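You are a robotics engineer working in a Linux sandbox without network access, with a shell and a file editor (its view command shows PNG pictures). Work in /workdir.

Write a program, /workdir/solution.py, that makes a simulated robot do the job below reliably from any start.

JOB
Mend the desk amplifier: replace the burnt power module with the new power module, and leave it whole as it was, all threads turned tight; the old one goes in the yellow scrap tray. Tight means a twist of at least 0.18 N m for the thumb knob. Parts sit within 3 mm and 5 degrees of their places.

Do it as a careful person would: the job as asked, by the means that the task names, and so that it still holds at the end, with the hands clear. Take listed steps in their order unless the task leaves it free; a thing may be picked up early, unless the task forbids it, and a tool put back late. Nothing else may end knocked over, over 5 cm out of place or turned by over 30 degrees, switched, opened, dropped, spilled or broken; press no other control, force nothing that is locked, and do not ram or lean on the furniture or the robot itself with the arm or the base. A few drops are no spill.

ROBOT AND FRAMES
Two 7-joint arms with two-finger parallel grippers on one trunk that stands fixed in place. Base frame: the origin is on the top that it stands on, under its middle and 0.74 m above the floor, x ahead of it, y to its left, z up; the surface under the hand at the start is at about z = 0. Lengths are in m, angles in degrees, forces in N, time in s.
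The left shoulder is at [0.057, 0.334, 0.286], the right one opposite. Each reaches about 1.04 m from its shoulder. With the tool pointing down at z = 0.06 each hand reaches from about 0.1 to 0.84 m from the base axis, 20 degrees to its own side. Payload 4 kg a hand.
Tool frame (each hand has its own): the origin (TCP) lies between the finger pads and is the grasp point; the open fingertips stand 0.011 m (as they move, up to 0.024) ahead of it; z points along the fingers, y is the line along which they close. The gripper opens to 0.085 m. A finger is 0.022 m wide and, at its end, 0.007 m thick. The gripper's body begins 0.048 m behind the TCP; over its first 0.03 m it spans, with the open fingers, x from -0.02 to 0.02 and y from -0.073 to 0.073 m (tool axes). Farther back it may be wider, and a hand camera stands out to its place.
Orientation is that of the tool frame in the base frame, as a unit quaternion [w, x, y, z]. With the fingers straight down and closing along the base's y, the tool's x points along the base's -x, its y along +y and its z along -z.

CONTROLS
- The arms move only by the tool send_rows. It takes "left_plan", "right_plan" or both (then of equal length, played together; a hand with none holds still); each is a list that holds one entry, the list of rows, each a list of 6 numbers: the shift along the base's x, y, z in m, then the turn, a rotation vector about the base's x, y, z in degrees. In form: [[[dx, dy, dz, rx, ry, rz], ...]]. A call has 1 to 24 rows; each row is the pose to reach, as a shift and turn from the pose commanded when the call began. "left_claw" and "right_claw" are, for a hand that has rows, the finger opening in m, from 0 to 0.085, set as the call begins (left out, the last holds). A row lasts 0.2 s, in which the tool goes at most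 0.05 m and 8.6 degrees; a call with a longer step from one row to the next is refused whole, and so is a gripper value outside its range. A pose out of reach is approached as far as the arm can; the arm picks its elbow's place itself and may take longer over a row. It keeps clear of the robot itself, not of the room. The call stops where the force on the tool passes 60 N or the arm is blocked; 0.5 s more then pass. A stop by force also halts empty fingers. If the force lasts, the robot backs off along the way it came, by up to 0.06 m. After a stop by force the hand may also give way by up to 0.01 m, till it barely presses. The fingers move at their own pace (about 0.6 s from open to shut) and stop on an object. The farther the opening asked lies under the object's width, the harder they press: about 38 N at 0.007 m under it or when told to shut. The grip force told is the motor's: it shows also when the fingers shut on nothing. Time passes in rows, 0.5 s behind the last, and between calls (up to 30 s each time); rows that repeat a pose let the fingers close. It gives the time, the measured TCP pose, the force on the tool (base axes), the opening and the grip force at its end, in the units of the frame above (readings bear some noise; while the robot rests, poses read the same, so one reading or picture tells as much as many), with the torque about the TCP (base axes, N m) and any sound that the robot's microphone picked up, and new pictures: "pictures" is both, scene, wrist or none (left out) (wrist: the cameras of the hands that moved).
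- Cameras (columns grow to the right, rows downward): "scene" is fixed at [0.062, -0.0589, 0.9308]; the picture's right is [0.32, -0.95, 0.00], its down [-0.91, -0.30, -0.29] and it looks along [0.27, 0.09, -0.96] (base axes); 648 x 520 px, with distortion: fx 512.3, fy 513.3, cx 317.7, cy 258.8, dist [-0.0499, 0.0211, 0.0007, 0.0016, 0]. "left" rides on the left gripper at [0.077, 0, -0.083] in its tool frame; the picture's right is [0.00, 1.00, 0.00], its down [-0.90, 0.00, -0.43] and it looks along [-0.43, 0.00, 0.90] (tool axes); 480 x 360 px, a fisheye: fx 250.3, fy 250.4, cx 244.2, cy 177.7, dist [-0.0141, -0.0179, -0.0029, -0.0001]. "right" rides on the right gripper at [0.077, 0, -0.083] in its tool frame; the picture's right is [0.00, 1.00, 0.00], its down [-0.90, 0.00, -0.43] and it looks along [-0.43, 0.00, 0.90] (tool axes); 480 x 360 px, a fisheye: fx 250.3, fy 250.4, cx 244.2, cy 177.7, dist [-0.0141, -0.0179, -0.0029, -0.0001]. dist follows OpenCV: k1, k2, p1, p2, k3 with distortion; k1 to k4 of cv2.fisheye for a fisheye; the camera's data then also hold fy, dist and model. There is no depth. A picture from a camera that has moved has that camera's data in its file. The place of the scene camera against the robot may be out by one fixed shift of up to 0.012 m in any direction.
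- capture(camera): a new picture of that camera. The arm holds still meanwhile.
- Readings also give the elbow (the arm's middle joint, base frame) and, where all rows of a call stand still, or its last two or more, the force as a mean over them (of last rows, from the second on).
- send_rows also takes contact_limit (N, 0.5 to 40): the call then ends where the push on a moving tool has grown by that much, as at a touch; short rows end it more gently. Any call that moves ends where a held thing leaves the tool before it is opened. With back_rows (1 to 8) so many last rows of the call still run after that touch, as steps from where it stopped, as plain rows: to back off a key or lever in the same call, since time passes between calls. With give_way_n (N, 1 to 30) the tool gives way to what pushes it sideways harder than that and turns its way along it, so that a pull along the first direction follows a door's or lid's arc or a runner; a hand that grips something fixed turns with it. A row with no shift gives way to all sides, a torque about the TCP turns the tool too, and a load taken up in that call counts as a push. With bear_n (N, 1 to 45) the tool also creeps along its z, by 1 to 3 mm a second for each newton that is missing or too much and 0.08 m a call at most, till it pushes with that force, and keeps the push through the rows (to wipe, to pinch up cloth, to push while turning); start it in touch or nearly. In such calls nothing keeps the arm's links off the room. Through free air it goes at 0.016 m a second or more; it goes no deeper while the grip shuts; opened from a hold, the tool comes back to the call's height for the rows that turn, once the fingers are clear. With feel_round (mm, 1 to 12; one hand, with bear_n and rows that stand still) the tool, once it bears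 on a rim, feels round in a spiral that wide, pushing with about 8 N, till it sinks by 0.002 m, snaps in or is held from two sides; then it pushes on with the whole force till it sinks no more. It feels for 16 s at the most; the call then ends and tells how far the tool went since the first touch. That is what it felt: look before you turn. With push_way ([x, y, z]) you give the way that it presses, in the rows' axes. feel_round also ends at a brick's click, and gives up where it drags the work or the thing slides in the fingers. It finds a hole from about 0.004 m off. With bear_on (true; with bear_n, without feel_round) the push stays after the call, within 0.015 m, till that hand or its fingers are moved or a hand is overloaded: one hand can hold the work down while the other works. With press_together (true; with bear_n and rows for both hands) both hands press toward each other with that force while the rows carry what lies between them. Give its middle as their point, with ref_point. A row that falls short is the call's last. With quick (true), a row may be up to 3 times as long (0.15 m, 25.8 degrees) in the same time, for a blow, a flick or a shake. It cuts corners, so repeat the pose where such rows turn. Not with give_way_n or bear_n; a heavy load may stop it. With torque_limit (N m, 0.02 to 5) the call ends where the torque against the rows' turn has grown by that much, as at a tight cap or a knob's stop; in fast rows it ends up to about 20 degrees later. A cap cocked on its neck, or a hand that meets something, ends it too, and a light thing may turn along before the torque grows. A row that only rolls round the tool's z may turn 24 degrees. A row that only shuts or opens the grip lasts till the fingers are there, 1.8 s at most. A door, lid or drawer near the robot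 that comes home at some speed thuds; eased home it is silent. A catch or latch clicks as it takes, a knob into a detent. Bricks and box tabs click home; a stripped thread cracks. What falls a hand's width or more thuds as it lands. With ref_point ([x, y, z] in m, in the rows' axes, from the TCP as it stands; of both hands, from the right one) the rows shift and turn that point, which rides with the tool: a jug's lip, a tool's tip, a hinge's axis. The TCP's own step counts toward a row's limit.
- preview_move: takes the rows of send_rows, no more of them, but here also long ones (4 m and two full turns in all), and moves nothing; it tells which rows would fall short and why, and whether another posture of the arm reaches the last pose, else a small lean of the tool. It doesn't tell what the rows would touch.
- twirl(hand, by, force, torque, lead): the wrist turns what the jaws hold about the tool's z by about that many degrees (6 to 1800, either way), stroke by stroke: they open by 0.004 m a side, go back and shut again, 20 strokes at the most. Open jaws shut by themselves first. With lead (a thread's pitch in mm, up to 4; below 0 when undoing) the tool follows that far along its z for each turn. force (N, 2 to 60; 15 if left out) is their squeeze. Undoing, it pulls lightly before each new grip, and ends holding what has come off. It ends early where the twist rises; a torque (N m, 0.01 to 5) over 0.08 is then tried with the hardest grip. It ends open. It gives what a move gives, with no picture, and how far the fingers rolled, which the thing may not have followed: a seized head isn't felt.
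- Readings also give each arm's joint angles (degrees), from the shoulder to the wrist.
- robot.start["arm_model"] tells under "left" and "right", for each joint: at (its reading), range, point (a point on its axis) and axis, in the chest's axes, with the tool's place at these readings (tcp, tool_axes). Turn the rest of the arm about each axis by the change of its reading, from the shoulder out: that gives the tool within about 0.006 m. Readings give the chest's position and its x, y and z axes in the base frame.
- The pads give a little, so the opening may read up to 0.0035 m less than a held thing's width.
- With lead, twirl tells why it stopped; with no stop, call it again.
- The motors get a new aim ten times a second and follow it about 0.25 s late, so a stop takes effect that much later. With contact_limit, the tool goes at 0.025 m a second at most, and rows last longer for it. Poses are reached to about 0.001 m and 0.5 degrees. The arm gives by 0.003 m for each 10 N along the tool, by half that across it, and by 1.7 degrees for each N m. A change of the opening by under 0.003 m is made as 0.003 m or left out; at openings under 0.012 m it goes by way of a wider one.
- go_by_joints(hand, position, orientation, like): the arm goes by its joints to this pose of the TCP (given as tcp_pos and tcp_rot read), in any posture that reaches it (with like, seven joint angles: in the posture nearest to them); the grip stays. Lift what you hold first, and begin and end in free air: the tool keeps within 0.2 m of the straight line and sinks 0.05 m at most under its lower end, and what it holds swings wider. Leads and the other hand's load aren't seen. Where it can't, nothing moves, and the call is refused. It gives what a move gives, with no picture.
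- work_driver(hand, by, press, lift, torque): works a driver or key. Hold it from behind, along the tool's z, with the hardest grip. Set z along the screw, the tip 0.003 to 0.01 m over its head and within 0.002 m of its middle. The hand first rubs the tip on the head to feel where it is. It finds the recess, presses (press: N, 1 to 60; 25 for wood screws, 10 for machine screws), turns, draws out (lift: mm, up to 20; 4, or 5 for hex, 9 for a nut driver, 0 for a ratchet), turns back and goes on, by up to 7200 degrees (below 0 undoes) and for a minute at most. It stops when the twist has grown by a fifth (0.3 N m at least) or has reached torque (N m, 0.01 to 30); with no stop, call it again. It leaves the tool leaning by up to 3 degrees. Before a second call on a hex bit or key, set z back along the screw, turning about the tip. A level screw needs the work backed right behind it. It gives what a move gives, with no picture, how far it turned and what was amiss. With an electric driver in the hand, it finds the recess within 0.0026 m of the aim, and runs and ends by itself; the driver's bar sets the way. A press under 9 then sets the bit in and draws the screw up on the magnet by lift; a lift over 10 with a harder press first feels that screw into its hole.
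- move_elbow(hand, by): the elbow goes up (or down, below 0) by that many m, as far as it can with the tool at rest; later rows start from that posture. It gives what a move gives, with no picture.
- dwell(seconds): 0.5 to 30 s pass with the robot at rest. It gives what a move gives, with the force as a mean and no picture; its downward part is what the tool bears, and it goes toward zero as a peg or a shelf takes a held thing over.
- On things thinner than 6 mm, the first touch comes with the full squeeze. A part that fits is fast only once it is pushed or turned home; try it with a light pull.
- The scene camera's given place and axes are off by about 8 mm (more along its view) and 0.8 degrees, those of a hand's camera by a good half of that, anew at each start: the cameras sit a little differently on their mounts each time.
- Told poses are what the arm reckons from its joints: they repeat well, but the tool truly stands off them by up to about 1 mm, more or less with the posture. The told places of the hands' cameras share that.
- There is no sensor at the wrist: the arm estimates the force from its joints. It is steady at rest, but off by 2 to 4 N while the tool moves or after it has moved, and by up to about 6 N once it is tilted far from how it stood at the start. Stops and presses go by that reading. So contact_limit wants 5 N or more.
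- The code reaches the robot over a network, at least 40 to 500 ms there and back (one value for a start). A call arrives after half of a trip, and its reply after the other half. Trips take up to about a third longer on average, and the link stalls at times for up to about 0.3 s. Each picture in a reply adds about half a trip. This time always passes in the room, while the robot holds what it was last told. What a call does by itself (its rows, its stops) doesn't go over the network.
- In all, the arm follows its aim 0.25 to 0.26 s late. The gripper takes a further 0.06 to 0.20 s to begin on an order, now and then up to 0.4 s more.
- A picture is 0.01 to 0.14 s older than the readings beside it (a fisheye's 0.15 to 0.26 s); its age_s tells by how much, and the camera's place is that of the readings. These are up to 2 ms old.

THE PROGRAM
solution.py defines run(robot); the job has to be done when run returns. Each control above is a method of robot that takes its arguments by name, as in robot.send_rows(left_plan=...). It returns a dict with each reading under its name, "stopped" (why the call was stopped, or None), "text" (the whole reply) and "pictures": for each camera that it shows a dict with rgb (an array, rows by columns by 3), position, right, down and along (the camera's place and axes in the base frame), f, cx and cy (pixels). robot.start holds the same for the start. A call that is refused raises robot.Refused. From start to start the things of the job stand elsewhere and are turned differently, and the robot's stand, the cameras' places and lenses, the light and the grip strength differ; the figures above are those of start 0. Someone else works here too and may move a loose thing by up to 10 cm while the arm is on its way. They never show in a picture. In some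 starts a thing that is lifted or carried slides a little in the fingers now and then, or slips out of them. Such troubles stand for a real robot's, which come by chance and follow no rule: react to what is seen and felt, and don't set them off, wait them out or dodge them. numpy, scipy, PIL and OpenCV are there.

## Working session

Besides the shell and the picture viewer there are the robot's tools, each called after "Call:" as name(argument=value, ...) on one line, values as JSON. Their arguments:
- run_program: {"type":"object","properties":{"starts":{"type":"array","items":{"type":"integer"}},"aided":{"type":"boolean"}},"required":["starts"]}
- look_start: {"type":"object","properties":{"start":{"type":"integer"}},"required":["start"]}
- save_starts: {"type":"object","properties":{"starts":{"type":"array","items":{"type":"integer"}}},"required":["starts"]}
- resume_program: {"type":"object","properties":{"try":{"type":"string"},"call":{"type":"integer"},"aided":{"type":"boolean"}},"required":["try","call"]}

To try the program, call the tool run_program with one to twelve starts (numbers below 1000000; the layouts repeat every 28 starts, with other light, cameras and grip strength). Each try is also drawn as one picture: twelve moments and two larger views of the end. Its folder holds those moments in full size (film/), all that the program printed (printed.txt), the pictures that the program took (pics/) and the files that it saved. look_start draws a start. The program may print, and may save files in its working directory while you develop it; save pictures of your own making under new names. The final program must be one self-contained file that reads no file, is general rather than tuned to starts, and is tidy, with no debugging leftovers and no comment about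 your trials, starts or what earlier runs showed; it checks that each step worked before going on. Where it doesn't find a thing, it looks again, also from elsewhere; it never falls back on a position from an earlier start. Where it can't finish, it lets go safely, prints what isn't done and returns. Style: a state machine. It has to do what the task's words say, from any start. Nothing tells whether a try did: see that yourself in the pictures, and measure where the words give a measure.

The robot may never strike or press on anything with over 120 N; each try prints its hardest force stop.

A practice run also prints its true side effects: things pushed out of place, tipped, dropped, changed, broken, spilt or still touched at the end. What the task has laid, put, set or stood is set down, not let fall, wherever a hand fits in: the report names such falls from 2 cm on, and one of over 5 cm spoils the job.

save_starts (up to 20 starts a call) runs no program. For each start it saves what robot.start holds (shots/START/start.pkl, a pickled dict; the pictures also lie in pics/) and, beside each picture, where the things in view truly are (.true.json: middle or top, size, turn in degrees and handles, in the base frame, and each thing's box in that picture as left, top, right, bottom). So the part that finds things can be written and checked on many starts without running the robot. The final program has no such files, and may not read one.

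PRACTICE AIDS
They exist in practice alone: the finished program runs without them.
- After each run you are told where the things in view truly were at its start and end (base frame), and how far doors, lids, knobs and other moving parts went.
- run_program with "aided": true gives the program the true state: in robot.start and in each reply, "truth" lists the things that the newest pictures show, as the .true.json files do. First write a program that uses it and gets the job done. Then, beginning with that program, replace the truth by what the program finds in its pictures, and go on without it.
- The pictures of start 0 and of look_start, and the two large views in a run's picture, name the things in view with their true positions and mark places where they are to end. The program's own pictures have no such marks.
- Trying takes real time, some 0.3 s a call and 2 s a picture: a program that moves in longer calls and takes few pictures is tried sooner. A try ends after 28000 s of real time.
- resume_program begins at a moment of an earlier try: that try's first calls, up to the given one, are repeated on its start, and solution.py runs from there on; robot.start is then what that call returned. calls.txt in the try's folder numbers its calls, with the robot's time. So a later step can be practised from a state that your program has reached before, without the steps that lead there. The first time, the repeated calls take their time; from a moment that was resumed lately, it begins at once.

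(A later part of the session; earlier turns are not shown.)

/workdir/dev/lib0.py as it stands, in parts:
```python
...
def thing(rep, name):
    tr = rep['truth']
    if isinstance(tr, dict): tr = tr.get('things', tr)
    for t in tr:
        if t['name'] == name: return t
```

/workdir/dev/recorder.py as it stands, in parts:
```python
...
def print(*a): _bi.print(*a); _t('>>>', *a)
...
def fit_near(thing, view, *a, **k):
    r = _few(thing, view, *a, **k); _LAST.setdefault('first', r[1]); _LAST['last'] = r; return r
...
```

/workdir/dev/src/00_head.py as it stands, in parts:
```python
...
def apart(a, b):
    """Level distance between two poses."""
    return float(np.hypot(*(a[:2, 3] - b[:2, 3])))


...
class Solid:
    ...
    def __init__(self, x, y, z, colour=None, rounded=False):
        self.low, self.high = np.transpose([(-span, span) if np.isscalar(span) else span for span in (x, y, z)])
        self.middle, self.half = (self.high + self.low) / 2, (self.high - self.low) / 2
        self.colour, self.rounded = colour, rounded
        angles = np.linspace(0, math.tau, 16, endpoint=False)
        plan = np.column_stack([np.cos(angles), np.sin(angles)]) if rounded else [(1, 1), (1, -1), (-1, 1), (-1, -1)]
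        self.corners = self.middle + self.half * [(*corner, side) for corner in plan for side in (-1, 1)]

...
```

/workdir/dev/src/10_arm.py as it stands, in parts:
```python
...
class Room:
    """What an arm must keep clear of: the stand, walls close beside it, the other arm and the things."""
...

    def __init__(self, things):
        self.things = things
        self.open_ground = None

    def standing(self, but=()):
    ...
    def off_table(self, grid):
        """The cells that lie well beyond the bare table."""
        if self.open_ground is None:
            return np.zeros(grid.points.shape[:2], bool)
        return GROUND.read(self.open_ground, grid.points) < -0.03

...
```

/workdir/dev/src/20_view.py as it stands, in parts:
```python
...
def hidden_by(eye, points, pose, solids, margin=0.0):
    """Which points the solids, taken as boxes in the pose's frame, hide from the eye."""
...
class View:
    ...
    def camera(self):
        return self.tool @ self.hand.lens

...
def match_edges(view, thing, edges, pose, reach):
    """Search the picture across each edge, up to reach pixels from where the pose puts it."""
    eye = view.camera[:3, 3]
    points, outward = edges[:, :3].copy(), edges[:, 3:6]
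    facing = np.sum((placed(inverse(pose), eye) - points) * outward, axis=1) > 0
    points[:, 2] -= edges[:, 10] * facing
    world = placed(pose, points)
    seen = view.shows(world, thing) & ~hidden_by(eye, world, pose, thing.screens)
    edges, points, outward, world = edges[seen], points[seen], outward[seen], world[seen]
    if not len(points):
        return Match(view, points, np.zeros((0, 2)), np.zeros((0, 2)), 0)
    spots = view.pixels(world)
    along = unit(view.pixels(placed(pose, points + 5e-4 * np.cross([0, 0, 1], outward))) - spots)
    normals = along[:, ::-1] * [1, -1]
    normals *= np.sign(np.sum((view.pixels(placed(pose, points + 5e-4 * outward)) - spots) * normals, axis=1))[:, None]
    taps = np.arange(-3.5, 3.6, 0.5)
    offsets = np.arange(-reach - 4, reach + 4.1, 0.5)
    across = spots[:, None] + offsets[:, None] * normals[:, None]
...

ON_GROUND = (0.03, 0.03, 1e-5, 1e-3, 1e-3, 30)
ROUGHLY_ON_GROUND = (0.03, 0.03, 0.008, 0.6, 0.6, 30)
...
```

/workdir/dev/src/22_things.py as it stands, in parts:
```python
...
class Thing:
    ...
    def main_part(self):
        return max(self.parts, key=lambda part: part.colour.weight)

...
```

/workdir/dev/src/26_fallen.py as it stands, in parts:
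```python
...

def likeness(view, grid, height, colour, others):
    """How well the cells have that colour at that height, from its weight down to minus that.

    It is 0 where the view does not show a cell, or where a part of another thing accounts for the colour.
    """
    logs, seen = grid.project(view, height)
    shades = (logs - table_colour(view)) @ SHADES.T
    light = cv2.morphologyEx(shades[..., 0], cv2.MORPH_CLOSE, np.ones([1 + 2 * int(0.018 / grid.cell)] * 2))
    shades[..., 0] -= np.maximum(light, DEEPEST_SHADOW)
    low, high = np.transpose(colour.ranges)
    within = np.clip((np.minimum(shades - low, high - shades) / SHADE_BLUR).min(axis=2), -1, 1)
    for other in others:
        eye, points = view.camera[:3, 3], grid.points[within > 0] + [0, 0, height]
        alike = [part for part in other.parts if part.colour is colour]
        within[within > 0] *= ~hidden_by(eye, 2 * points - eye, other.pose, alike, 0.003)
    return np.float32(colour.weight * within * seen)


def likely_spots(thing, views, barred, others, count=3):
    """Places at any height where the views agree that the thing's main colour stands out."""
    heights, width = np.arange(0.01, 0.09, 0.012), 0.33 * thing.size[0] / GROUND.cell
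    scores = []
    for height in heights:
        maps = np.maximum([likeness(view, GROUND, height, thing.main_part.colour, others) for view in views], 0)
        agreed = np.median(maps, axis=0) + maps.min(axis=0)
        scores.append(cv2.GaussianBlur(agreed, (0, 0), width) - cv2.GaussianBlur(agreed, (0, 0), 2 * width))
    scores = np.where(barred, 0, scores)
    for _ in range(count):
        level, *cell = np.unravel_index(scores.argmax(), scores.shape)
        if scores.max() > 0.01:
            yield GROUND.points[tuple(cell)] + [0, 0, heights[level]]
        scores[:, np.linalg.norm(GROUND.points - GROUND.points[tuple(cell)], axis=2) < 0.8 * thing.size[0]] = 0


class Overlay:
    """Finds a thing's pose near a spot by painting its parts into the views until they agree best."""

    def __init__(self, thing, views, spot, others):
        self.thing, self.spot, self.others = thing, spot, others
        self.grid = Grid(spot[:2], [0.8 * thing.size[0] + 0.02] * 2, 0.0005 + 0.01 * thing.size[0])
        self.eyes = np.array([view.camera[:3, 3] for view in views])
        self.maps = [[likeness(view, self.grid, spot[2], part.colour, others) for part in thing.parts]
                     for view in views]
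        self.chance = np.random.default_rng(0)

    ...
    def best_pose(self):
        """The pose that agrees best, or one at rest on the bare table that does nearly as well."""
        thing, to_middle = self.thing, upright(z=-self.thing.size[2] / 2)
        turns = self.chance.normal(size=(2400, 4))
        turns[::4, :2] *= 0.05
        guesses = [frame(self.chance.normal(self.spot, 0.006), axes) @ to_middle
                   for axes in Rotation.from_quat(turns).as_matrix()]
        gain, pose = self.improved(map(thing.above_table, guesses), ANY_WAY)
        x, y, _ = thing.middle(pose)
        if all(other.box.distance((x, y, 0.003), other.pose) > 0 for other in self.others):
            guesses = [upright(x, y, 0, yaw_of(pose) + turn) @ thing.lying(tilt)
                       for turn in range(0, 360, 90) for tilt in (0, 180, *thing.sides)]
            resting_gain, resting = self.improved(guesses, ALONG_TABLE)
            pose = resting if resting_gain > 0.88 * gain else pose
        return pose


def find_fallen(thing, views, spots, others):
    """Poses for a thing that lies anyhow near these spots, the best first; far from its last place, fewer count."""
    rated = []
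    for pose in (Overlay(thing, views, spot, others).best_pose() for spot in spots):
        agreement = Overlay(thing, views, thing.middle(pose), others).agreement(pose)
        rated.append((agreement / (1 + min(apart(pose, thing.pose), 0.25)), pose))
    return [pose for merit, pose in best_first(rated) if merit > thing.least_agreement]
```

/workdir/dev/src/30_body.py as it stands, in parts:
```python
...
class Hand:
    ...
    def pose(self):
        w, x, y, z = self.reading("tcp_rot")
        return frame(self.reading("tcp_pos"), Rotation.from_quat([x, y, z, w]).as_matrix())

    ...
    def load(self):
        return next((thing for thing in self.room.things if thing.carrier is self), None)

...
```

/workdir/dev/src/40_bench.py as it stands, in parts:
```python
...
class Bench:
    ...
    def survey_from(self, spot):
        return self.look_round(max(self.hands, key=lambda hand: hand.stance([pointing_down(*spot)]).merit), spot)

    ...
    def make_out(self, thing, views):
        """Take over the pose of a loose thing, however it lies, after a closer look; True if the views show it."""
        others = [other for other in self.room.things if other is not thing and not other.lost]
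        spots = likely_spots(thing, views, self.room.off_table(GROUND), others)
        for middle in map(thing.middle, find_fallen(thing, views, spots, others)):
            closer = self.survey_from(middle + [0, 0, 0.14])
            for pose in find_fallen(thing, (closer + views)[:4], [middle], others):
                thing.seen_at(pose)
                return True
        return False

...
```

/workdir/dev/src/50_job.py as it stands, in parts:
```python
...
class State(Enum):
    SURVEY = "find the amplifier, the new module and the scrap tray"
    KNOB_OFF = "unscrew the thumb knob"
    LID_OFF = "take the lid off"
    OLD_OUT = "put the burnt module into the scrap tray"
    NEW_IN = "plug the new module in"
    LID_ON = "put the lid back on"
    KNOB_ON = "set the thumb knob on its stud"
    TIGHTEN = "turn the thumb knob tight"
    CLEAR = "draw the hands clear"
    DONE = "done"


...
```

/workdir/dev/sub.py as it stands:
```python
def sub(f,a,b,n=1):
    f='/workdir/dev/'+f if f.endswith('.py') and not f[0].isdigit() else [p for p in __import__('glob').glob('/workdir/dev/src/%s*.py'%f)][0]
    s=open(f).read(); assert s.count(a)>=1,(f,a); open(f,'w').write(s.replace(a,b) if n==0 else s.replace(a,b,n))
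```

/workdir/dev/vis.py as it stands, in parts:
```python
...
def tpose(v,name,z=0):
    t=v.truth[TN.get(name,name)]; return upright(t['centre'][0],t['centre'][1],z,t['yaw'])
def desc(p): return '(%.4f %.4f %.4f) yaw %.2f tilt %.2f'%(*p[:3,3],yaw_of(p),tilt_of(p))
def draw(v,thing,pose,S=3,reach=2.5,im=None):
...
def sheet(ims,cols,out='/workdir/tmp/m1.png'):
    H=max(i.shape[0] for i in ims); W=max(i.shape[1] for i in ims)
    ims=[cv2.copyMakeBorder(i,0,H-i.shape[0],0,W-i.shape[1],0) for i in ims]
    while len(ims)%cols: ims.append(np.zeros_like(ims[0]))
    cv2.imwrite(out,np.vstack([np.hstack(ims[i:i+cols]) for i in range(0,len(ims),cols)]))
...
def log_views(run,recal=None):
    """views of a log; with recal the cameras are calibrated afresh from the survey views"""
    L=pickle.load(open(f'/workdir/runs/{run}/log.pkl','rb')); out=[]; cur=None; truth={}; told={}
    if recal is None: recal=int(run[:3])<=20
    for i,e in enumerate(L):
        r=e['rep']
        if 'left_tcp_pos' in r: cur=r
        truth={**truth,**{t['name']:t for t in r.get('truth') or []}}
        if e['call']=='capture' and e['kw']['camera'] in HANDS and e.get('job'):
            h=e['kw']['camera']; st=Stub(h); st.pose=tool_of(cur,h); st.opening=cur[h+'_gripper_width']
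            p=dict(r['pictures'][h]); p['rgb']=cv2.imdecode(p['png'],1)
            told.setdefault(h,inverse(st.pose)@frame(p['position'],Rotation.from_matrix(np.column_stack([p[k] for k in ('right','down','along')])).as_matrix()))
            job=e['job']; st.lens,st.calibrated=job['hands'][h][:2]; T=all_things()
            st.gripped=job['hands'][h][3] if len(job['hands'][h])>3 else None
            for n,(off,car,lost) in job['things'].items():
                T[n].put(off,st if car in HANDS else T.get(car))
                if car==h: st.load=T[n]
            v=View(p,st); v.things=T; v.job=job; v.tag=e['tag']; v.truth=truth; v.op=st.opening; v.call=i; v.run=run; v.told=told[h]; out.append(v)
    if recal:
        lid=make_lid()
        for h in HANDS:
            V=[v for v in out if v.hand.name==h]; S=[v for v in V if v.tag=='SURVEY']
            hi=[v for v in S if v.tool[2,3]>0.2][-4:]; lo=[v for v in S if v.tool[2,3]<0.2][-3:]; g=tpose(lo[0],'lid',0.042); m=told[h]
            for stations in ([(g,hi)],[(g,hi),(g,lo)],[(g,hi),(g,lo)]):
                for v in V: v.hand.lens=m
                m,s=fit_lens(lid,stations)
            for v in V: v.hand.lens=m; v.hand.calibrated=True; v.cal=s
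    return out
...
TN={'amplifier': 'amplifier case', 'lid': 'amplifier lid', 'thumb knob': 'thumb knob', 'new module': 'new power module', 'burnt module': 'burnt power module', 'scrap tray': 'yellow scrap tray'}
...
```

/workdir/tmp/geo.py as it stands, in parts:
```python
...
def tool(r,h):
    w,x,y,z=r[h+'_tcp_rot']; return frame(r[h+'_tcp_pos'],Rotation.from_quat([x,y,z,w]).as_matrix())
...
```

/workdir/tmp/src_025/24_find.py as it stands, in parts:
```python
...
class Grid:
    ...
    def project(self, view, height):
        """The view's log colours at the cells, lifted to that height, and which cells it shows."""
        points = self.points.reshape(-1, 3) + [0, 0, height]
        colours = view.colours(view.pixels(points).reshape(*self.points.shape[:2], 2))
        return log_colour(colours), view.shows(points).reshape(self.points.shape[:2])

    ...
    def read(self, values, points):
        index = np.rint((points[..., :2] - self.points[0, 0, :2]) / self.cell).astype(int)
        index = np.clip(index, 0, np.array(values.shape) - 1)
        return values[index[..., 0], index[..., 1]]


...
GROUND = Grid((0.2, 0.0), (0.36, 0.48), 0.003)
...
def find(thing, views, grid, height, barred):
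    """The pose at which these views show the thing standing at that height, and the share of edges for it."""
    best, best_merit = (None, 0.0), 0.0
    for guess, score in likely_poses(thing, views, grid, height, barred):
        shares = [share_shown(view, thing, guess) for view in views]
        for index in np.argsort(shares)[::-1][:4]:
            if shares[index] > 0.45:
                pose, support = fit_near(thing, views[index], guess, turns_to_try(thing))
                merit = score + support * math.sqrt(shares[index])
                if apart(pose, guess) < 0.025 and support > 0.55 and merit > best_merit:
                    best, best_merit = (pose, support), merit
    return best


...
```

View /workdir/tmp/m1.png

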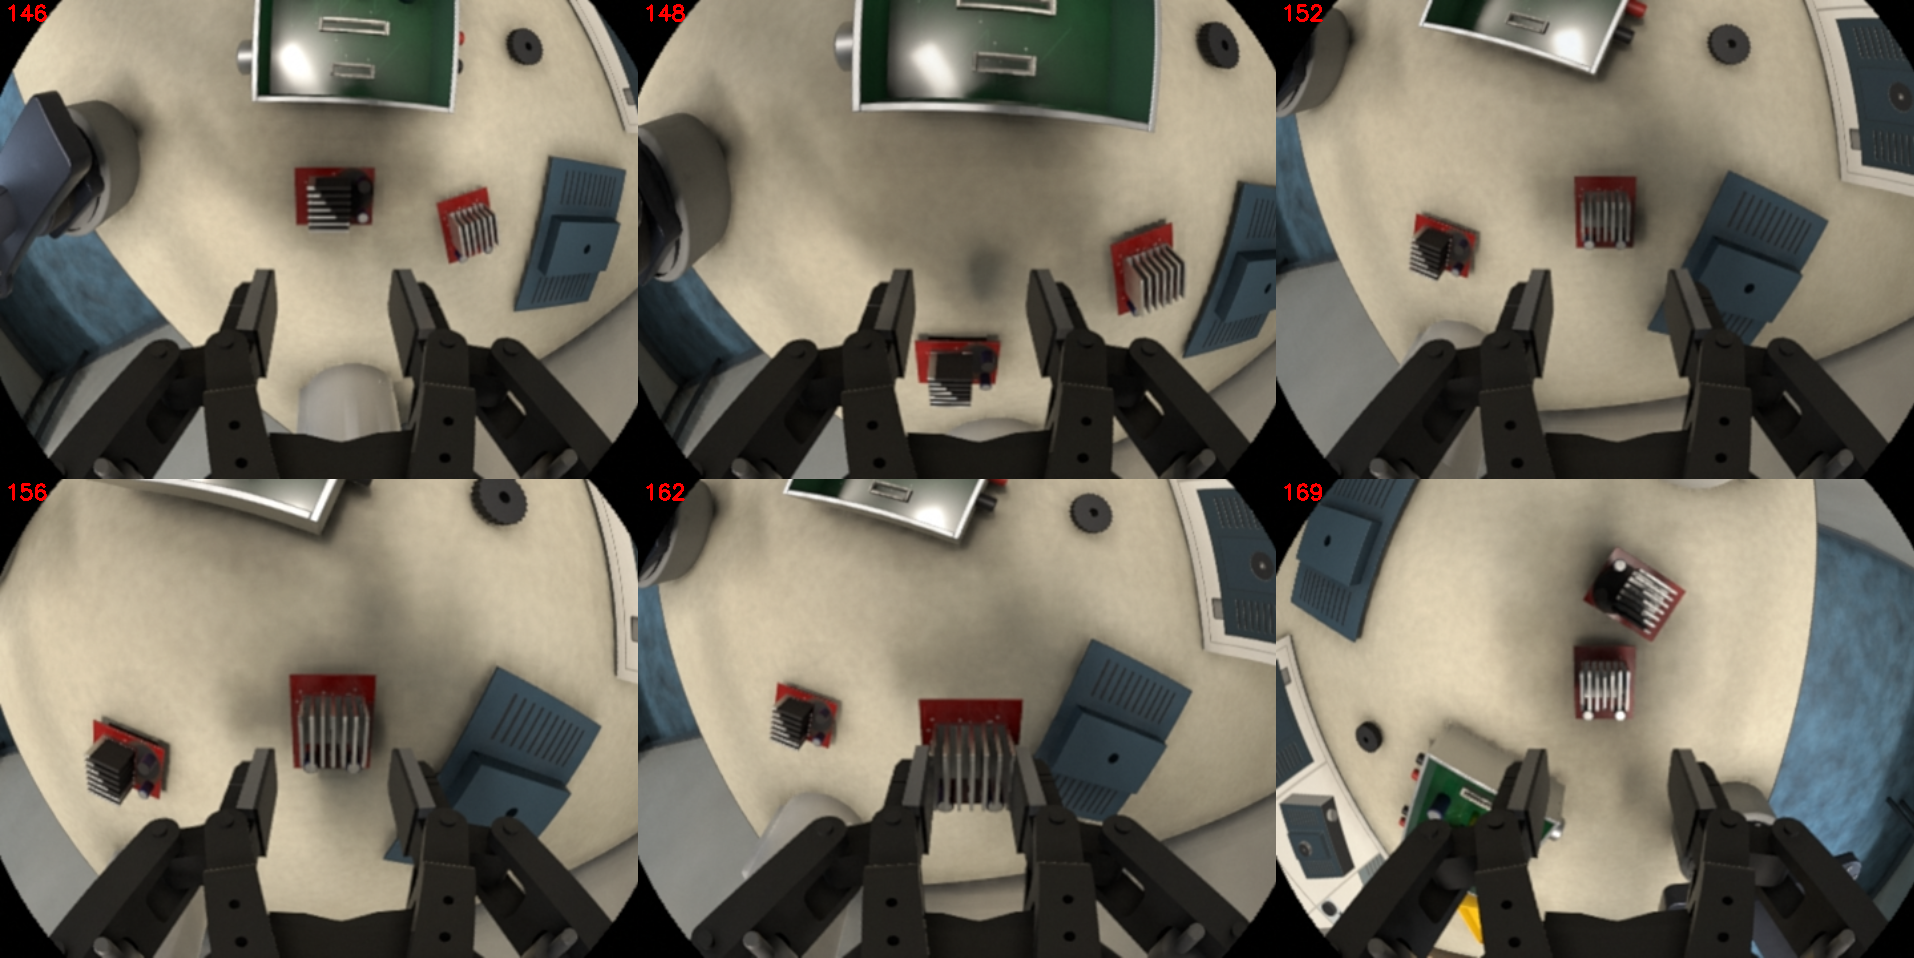

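```bash
cd /workdir; grep -n -B8 -A14 '>>> While' runs/037_start15/trace.txt | cut -c1-200; sed -n '/===== LID_ON/,/KNOB_ON/p' runs/037_start20/trace.txt | cut -c1-200;  sed -n '/===== LID_ON/,/KNOB_ON/p' runs/037_start18/trace.txt | cut -c1-200
```

```text
16-[70 343s]   load lid s0.79 slid [-0.2  0.1 -0.6] [-0.  -0.2 -0.2] 
17-[71 348s]   set_down lid (0.2600 -0.2520 0.0000) y-0.0 t0.0 tilt 0 lean 0
18-[74 359s]   contact 8 z 0.0325 load z 0.0006 [0.4, -2.7, -1.7]
19-[77 363s]   track l z0.152 lid s1.00 (0.2603 -0.2522 0.0000) y-0.2 t0.0 
20-[79 365s]   track l z0.161 amplifier s0.83 (0.2222 -0.0771 0.0000) y84.7 t0.0 
21-[79 365s] ===== OLD_OUT
22-[79 365s]   pick burnt module right (0.2185 -0.1169 0.0070) y-95.3 t0.0  grip (0.0000 -0.0040 0.0460) y-0.0 t0.0 lean 0 w26 gap 0.043
23-[87 379s]   track r z0.141 amplifier s1.00 (0.2216 -0.0780 0.0000) y-94.9 t0.0 
24:>>> While trying to put the burnt module into the scrap tray: the amplifier is no longer where it was.
25-[90 383s]   search amplifier
26-[101 409s] ===== OLD_OUT
27-[101 409s]   pick burnt module right (0.2180 -0.1167 0.0070) y-95.2 t0.0  grip (0.0000 -0.0040 0.0460) y180.0 t0.0 lean 0 w26 gap 0.043
28-[107 426s]   track r z0.141 amplifier s1.00 (0.2219 -0.0782 0.0000) y-94.9 t0.0 
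29-[109 427s]   track r z0.083 amplifier s0.68 (0.2209 -0.0770 0.0000) y-94.9 t0.0 
30-   [113 434s send_rows] pop 
31-[115 436s]   load burnt module s0.78 slid [ 0.2 -0.1  4.1] [0.  0.7 0. ] 
32-[118 440s]   load burnt module s0.84 slid [ 0.1 -0.1  4. ] [ 0.   0.4 -0. ] 
33-[118 440s]   track r z0.144 scrap tray s0.86 (0.2513 0.1934 0.0000) y-89.7 t0.0 
34-[120 441s]   load burnt module s0.78 slid [ 0.1 -0.1  4.1] [ 0.1  0.7 -0. ] 
35-[120 441s]   track r z0.144 scrap tray s0.95 (0.2513 0.1935 0.0000) y-90.0 t0.0 
36-[122 442s]   load burnt module s0.81 slid [ 0.2 -0.1  4. ] [0.1 0.2 0. ] 
37-[122 442s]   track r z0.113 scrap tray s0.88 (0.2513 0.1935 0.0000) y-89.8 t0.0 
38-[122 442s]   set_down burnt module (0.2513 0.1935 0.0040) y-44.8 t0.0 tilt 0 lean 0
[140 481s] ===== LID_ON
[140 481s]   pick lid right (0.1877 0.1448 0.0000) y-0.1 t0.0  grip (0.0000 0.0000 0.0325) y-90.0 t0.0 lean 0 w52 gap 0.029
[144 486s]   track r z0.152 lid s1.00 (0.1880 0.1446 0.0000) y-0.2 t0.0 
[146 488s]   track r z0.062 lid s0.89 (0.1881 0.1444 0.0000) y-0.2 t0.0 
[152 498s]   load lid s0.79 slid [-0.1 -0.  -0.3] [ 0.   0.4 -0. ] 
   [153 503s go_by_joints]  stopped (right hand): the held thing left the tool; the commanded pose is now the measured one
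>>> While trying to put the lid back on: the lid slipped out of the fingers.
[153 503s]   search lid
[166 532s]   fallen lid 4 agree 0.89 [ 0.256 -0.048  0.036] tilt 31 bottom 0.0000 None
[174 569s]   fallen lid 4 agree 0.86 [ 0.256 -0.047  0.037] tilt 32 bottom 0.0000 None
[174 569s]   pick lid right (0.2497 -0.0464 0.0257) y86.4 t31.6  grip (-0.0000 0.0040 0.0330) y-90.0 t15.0 lean 17 w52 gap 0.010
[185 599s]   load lid s0.95 slid [-0.4  0.   0.8] [-0.1 -1.1 -0.1] 
[186 606s]   set_down lid (0.2000 0.1440 0.0000) y-0.0 t0.0 tilt 0 lean 14
[189 616s]   contact 8 z 0.0346 load z -0.0001 [-0.8, -1.1, -0.7]
[192 621s]   track r z0.155 lid s1.00 (0.2004 0.1454 0.0000) y0.1 t0.0 
>>> While trying to put the lid back on: the lid was shifted to where it can be gripped.
[192 621s]   search lid
[200 643s]   fallen lid 4 agree 0.68 [0.2   0.144 0.013] tilt 0 bottom 0.0000 None
[208 677s]   fallen lid 4 agree 0.72 [0.199 0.145 0.013] tilt 0 bottom 0.0000 None
[208 677s] ===== LID_ON
[208 677s]   pick lid right (0.1990 0.1453 0.0000) y-0.1 t0.0  grip (0.0000 0.0000 0.0325) y-90.0 t0.0 lean 0 w52 gap 0.029
[212 690s]   track r z0.152 lid s1.00 (0.2003 0.1455 0.0000) y-0.1 t0.0 
[214 692s]   track r z0.062 lid s0.78 (0.2003 0.1452 0.0000) y-0.1 t0.0 
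[220 702s]   load lid s0.75 slid [-0.8  0.  11.1] [-0.2  0.1  0.5] 
[223 708s]   load lid s0.81 slid [-0.7 -0.  11.3] [-0.   0.1  0.4] 
[223 708s]   track r z0.164 amplifier s1.00 (0.1669 -0.0294 0.0000) y85.5 t0.0 
[226 716s]   contact 8 z 0.0864 load z 0.0426 [0.5, -1.4, -1.1]
[229 718s]   track r z0.135 lid s1.00 (0.1667 -0.0293 0.0420) y85.3 t0.0 
[229 718s] ===== KNOB_ON
[135 476s] ===== LID_ON
[135 476s]   pick lid left (0.2121 -0.1563 0.0000) y-180.0 t0.0  grip (0.0000 0.0000 0.0325) y90.0 t0.0 lean 0 w52 gap 0.027
[139 481s]   track l z0.153 lid s1.00 (0.2122 -0.1568 0.0000) y179.9 t0.0 
[141 483s]   track l z0.062 lid s0.09 (0.1638 -0.1338 0.0000) y179.8 t0.0 
>>> While trying to put the lid back on: the lid stands elsewhere now.
[142 485s] ===== LID_ON
[142 485s]   pick lid left (0.1638 -0.1338 0.0000) y179.8 t0.0  grip (0.0000 0.0000 0.0325) y90.0 t0.0 lean 0 w52 gap 0.024
[145 487s]   track l z0.153 lid s0.09 (0.1259 -0.1168 0.0000) y-179.9 t0.0 
>>> While trying to put the lid back on: the lid stands elsewhere now.
[145 487s] ===== LID_ON
[145 487s]   pick lid left (0.1259 -0.1168 0.0000) y-179.9 t0.0  grip (0.0000 0.0000 0.0325) y-90.0 t0.0 lean 0 w52 gap 0.029
[148 497s]   track l z0.152 lid s1.00 (0.1255 -0.1167 0.0000) y-179.9 t0.0 
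[150 500s]   track l z0.062 lid s0.92 (0.1257 -0.1169 0.0000) y-179.8 t0.0 
[156 510s]   load lid s0.93 slid [-0.2 -0.  -0.2] [ 0.  -0.1  0.1] 
[159 518s]   load lid s0.90 slid [-0.1  0.  -0.3] [-0.1  0.1  0.1] 
[159 518s]   track l z0.152 amplifier s1.00 (0.2161 0.0211 0.0000) y-98.7 t0.0 
[162 525s]   contact 8 z 0.0746 load z 0.0423 [-1.8, 1.9, -0.3]
[165 528s]   track l z0.135 lid s1.00 (0.2162 0.0211 0.0420) y81.3 t0.0 
[165 528s] ===== KNOB_ON
```

```bash
cd /workdir; cat > tmp/b.py <<'EOF'
exec(open('/workdir/dev/vis.py').read())
ims=[]
for run,calls in (('037_start15',(89,109)),('037_start44',(89,)),('037_start27',(88,))):
    V=log_views(run)
    for v in V:
        if v.call in calls:
            c=v.things['amplifier']; p,s=fit_near(c,v,c.pose); print(run,v.call,s,desc(c.pose),desc(p))
            ims.append(draw(v,c,p,S=2))
sheet(ims,2)
EOF
python3 tmp/b.py; grep -h "z0.08[0-9] amplifier" runs/03[7]*/trace.txt runs/02[27]*/trace.txt | awk '{print $7}' | sort | tr '\n' ' '
```

```text
037_start15 89 0.547945205479452 (0.2216 -0.0780 0.0000) yaw -94.86 tilt 0.00 (0.2215 -0.0775 0.0000) yaw -94.63 tilt 0.00
037_start15 109 0.6774193548387096 (0.2219 -0.0782 0.0000) yaw -94.92 tilt 0.00 (0.2209 -0.0770 0.0000) yaw -94.94 tilt 0.00
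037_start44 89 0.676923076923077 (0.1718 -0.0264 0.0000) yaw -45.42 tilt 0.00 (0.1715 -0.0260 0.0000) yaw -45.34 tilt 0.00
037_start27 88 0.8166666666666667 (0.2336 -0.0169 0.0000) yaw -121.68 tilt 0.00 (0.2333 -0.0168 0.0000) yaw -121.59 tilt 0.00
s0.68 s0.68 s0.69 s0.77 s0.79 s0.82 s0.89 s0.92 s0.92 s0.93 s0.94 s0.96 s0.98 s0.99 s0.99 s1.00 s1.00 s1.00 s1.00 s1.00 s1.00 s1.00 s1.00 s1.00 s1.00 s1.00 s1.00 s1.00 s1.00 s1.00 s1.00 
```

View /workdir/tmp/m1.png

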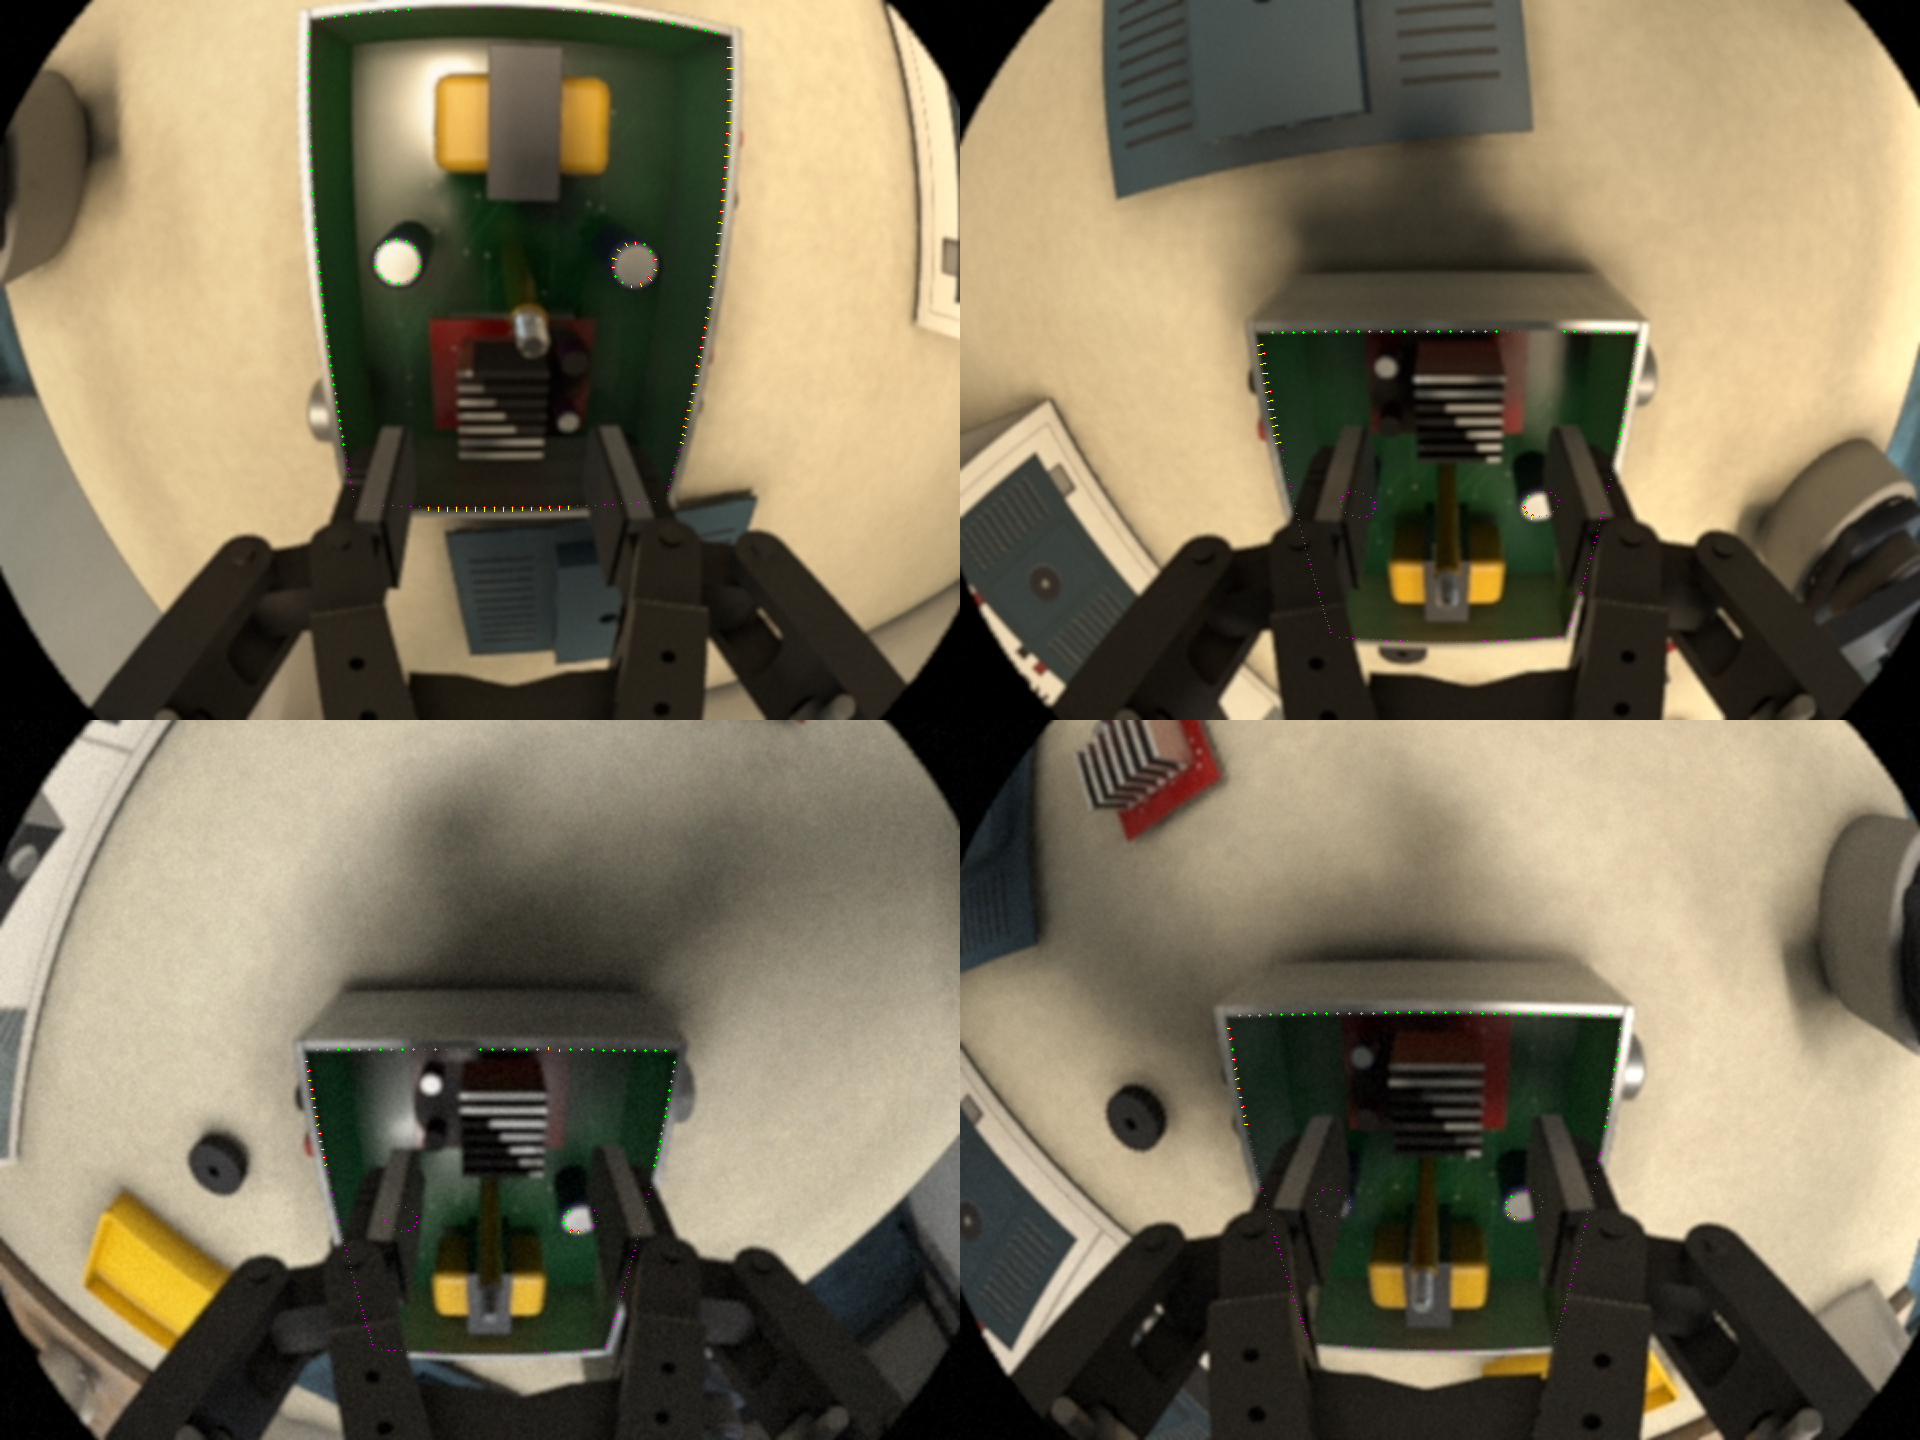

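```bash
cd /workdir; cat > tmp/b.py <<'EOF'
exec(open('/workdir/dev/vis.py').read())
from collections import defaultdict
R=defaultdict(list)
for run in sorted(glob.glob('runs/02[27]_*')):
    run=os.path.basename(run)
    V=log_views(run)
    for v in V:
        if not v.hand.calibrated or v.tag.startswith('FALL') or v.tag=='SURVEY': continue
        T=v.things
        for n in ('amplifier','lid','new module','thumb knob'):
            t=T[n]
            if t.carrier is not None and not (n=='lid' and t.carrier is T['amplifier']): continue
            if n=='amplifier' and T['lid'].carrier is t: continue
            if apart(t.pose,v.tool)>0.062 or TN[n] not in v.truth or v.load is t: continue
            tr=tpose(v,n,t.pose[2,3])
            if apart(tr,t.pose)>0.004: continue
            row=[]
            for sz in (1e-5,2e-4,5e-4,0.002):
                ON_GROUND=(0.03,0.03,sz,1e-3,1e-3,30)
                p,s=fit_near(t,v,t.pose)
                row+=[apart(p,tr)*1e3,s]
            R[n,'low' if v.tool[2,3]<0.11 else 'high'].append(row)
    del V
for k,r in sorted(R.items()):
    r=np.array(r); print(k,len(r),'\n  err rms',np.sqrt((r[:,::2]**2).mean(0)),'max',r[:,::2].max(0),'\n  sup mean',r[:,1::2].mean(0),'min',r[:,1::2].min(0))
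EOF
time python3 tmp/b.py
```

```text
('amplifier', 'high') 301 
  err rms [0.9087 0.9079 0.9048 0.9034] max [3.1221 3.1421 3.1792 3.2053] 
  sup mean [0.9855 0.9856 0.9855 0.9851] min [0.8146 0.8146 0.809  0.809 ]
('amplifier', 'low') 39 
  err rms [0.8981 0.8982 0.9163 0.9315] max [2.2603 2.311  2.3774 2.3985] 
  sup mean [0.9136 0.9334 0.9339 0.9331] min [0. 0. 0. 0.]
('lid', 'high') 161 
  err rms [0.8448 0.8401 0.8397 0.8412] max [1.9571 1.9599 1.9596 1.9619] 
  sup mean [0.9914 0.9922 0.9927 0.993 ] min [0.9172 0.9247 0.9447 0.9476]
('lid', 'low') 33 
  err rms [0.8204 0.781  0.7638 0.7826] max [1.8239 1.7849 1.6831 1.9499] 
  sup mean [0.9532 0.9671 0.9753 0.978 ] min [0.7588 0.7647 0.8647 0.8647]
('new module', 'high') 172 
  err rms [2.0768 2.0717 2.0464 1.5098] max [3.2343 3.2255 3.1827 2.8661] 
  sup mean [0.8818 0.8821 0.8829 0.9421] min [0.5984 0.5984 0.5984 0.6066]
('new module', 'low') 25 
  err rms [0.9099 0.9093 0.9151 0.9733] max [1.9554 1.9767 2.0976 2.4996] 
  sup mean [0.9308 0.9304 0.933  0.9371] min [0.8257 0.8091 0.8091 0.7545]
('thumb knob', 'high') 33 
  err rms [0.8905 0.8903 0.8896 0.9064] max [1.6558 1.6524 1.6349 1.6865] 
  sup mean [0.9842 0.9842 0.9842 0.9836] min [0.9 0.9 0.9 0.9]
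('thumb knob', 'low') 15 
  err rms [0.932  0.9267 0.9046 1.0145] max [1.8193 1.8064 1.7334 2.0631] 
  sup mean [0.976  0.976  0.9787 0.992 ] min [0.92 0.92 0.92 0.92]
real	1m52.556s
user	1m52.068s
sys	0m0.648s
```

```bash
cd /workdir; cat > tmp/b.py <<'EOF'
exec(open('/workdir/dev/vis.py').read())
ims=[]
for run in sorted(glob.glob('runs/037_*')):
    run=os.path.basename(run)
    L=pickle.load(open(f'runs/{run}/log.pkl','rb'))
    g=[s for e in L for s in e.get('states',[]) if s[0]=='KNOB_OFF'][0][2]
    V=[v for v in log_views(run) if v.tag=='SURVEY' and v.tool[2,3]>0.2]
    P=[GROUND.project(v,0) for v in V]
    a=np.array([np.where(s[...,None],np.exp(l)-8,np.nan) for l,s in P]); m=np.nan_to_num(np.nanmedian(a,axis=0))
    im=cv2.resize(m[::-1,::-1,::-1].clip(0,255).astype(np.uint8),None,fx=1.5,fy=1.5)
    for th,col in ((0,(0,255,0)),(-0.03,(0,0,255))):
        c,_=cv2.findContours(cv2.resize(np.uint8(g>th)[::-1,::-1].copy(),None,fx=1.5,fy=1.5),cv2.RETR_LIST,cv2.CHAIN_APPROX_NONE); cv2.drawContours(im,c,-1,col,1)
    cv2.putText(im,run,(5,20),0,0.6,(0,0,255),2); ims.append(im)
sheet(ims,4)
EOF
python3 tmp/b.py 2>/dev/null
```

```text
(no output)
```

View /workdir/tmp/m1.png

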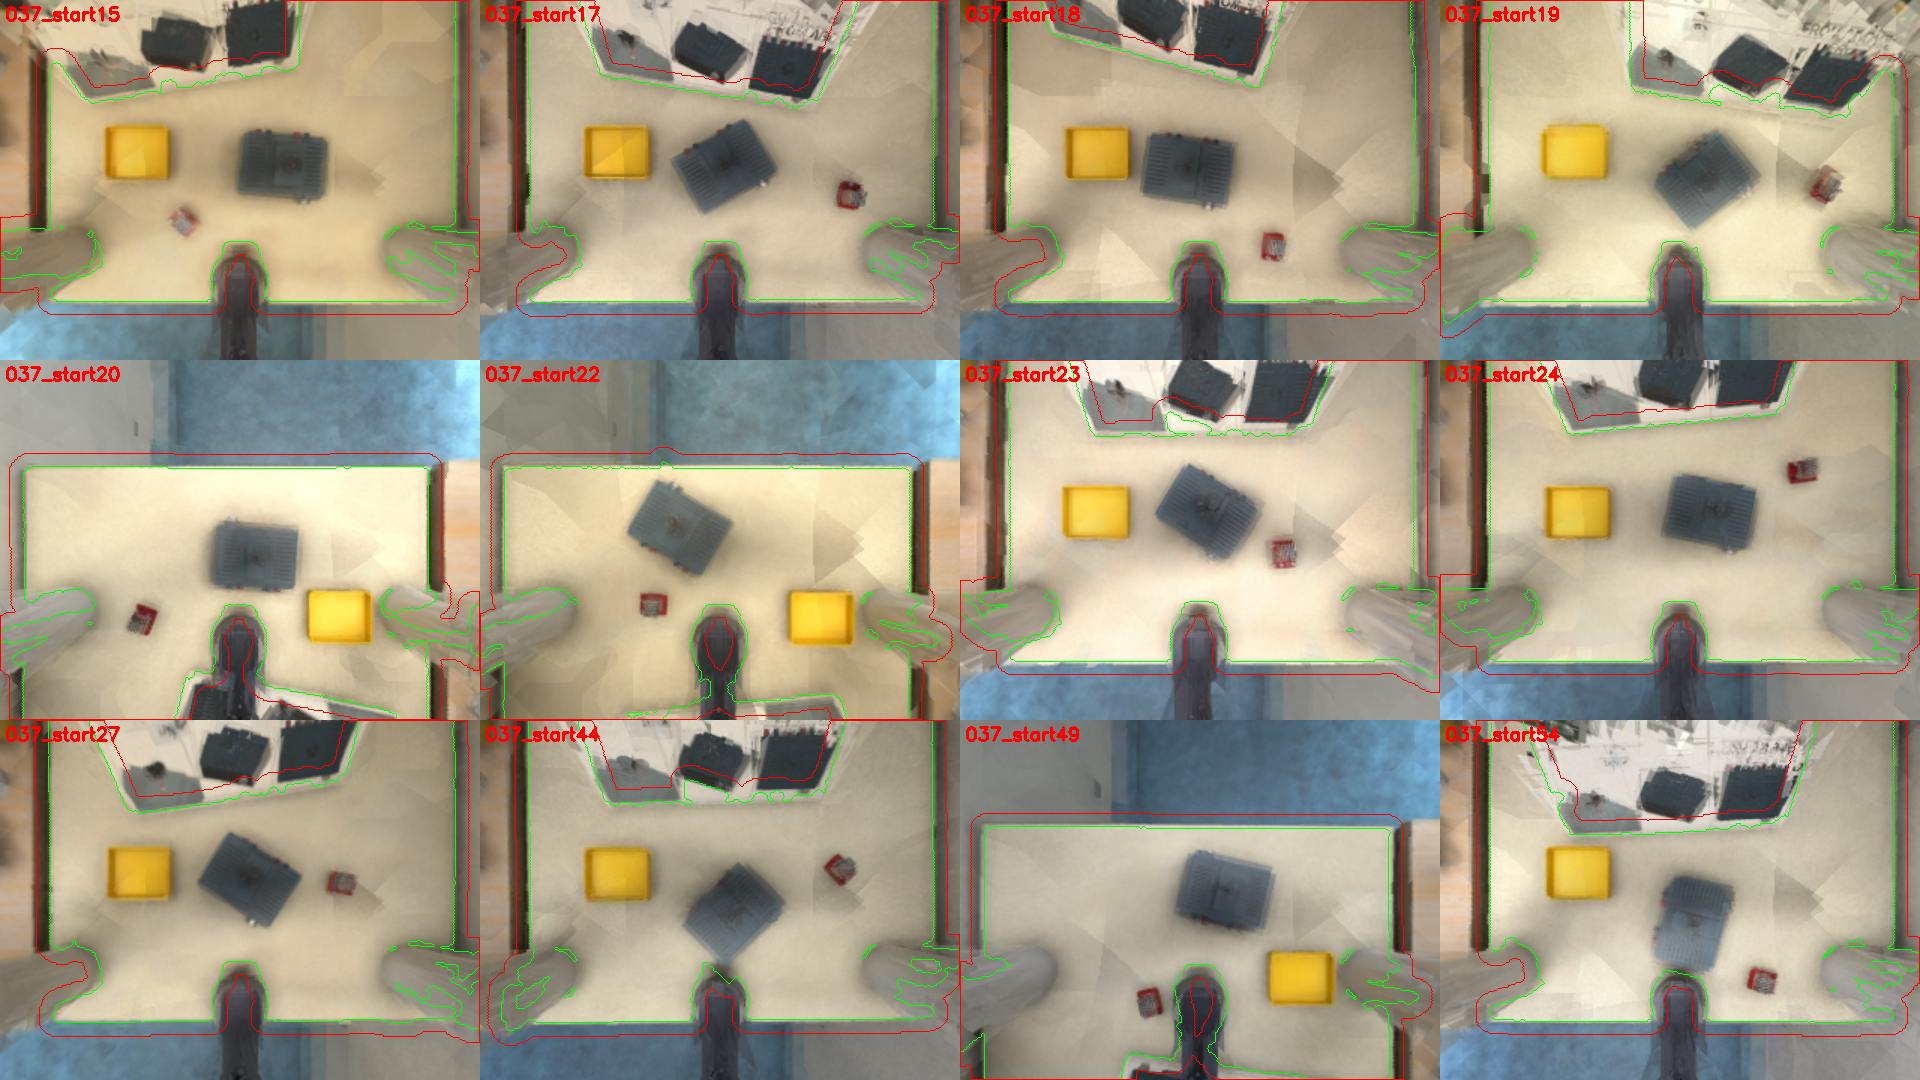

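```bash
cd /workdir; python3 - <<'EOF'
exec(open('/workdir/dev/sub.py').read())
sub('20','ON_GROUND = (0.03, 0.03, 1e-5,','ON_GROUND = (0.03, 0.03, 5e-4,')
sub('24','''                if apart(pose, guess) < 0.025 and support > 0.55 and merit > best_merit:
''','''                possible = apart(pose, guess) < 0.025 and not grid.read(barred, pose[:3, 3])
                if possible and support > 0.55 and merit > best_merit:
''')
sub('10','''    def __init__(self, things):
        self.things = things
        self.open_ground = None
''','''    def __init__(self, things, open_ground=None):
        self.things, self.open_ground = things, open_ground

    def around(self, thing):
        """The room without that thing, and without those that are lost."""
        return Room([other for other in self.things if other is not thing and not other.lost], self.open_ground)
''')
sub('26','''def likeness(view, grid, height, colour, others):''','''def likeness(view, grid, height, colour, room):''')
sub('26','''    It is 0 where the view does not show a cell, or where a part of another thing accounts for the colour.
''','''    It is 0 where the view does not show a cell, or where another thing or the background accounts for the colour.
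''')
sub('26','''    for other in others:
        eye, points = view.camera[:3, 3], grid.points[within > 0] + [0, 0, height]
        alike = [part for part in other.parts if part.colour is colour]
        within[within > 0] *= ~hidden_by(eye, 2 * points - eye, other.pose, alike, 0.003)
''','''    eye = view.camera[:3, 3]
    behind = eye + (grid.points[within > 0] + [0, 0, height] - eye) * eye[2] / (eye[2] - height)
    telling = GROUND.read(room.open_ground, behind) > -0.003
    for other in room.things:
        alike = [part for part in other.parts if part.colour is colour]
        telling &= ~hidden_by(eye, behind, other.pose, alike, 0.003)
    within[within > 0] *= telling
''')
sub('26','def likely_spots(thing, views, barred, others, count=3):','def likely_spots(thing, views, room, count=3):')
sub('26','thing.main_part.colour, others) for view','thing.main_part.colour, room) for view')
sub('26','np.where(barred, 0, scores)','np.where(room.off_table(GROUND), 0, scores)')
sub('26','''    def __init__(self, thing, views, spot, others):
        self.thing, self.spot, self.others = thing, spot, others''','''    def __init__(self, thing, views, spot, room):
        self.thing, self.spot, self.room = thing, spot, room''')
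sub('26','''        self.maps = [[likeness(view, self.grid, spot[2], part.colour, others) for part in thing.parts]
                     for view in views]''','''        self.maps = [[likeness(view, self.grid, spot[2], part.colour, room) for part in thing.parts] for view in views]''')
sub('26','for other in self.others):','for other in self.room.things):')
sub('26','def find_fallen(thing, views, spots, others):','def find_fallen(thing, views, spots, room):')
sub('26','Overlay(thing, views, spot, others).best_pose()','Overlay(thing, views, spot, room).best_pose()')
sub('26','thing.middle(pose), others).agreement','thing.middle(pose), room).agreement')
sub('40','''        others = [other for other in self.room.things if other is not thing and not other.lost]
        spots = likely_spots(thing, views, self.room.off_table(GROUND), others)
        for middle in map(thing.middle, find_fallen(thing, views, spots, others)):
            closer = self.survey_from(middle + [0, 0, 0.14])
            for pose in find_fallen(thing, (closer + views)[:4], [middle], others):''','''        room = self.room.around(thing)
        for middle in map(thing.middle, find_fallen(thing, views, likely_spots(thing, views, room), room)):
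            closer = self.survey_from(middle + [0, 0, 0.14])
            for pose in find_fallen(thing, (closer + views)[:4], [middle], room):''')
EOF
grep -n "others" dev/src/26* dev/src/40*; awk 'length>120' dev/src/*.py; ls tmp/*.py dev/*.py; grep -l "likely_spots" tmp/*.py dev/*.py
```

```text
dev/cam0.py
dev/e1.py
dev/e2.py
dev/fall.py
dev/kin0.py
dev/lib0.py
dev/mock.py
dev/mont.py
dev/recorder.py
dev/slides.py
dev/sub.py
dev/t1.py
dev/t2.py
dev/t_plan.py
dev/vis.py
tmp/a.py
tmp/b.py
tmp/bench1.py
tmp/bench2.py
tmp/c1.py
tmp/c2.py
tmp/c3.py
tmp/c4.py
tmp/c5.py
tmp/d1.py
tmp/d2.py
tmp/d3.py
tmp/d4.py
tmp/drop.py
tmp/f1.py
tmp/f2.py
tmp/f3.py
tmp/f4.py
tmp/g1.py
tmp/g2.py
tmp/g3.py
tmp/geo.py
tmp/h1.py
tmp/inj.py
tmp/k1.py
tmp/k2.py
tmp/k3.py
tmp/k4.py
tmp/o1.py
tmp/o2.py
tmp/o3.py
tmp/o4.py
tmp/o5.py
tmp/o6.py
tmp/o7.py
tmp/r1.py
tmp/s1.py
tmp/v1.py
tmp/v2.py
tmp/v3.py
tmp/v4.py
tmp/v5.py
tmp/x1.py
tmp/f4.py
```

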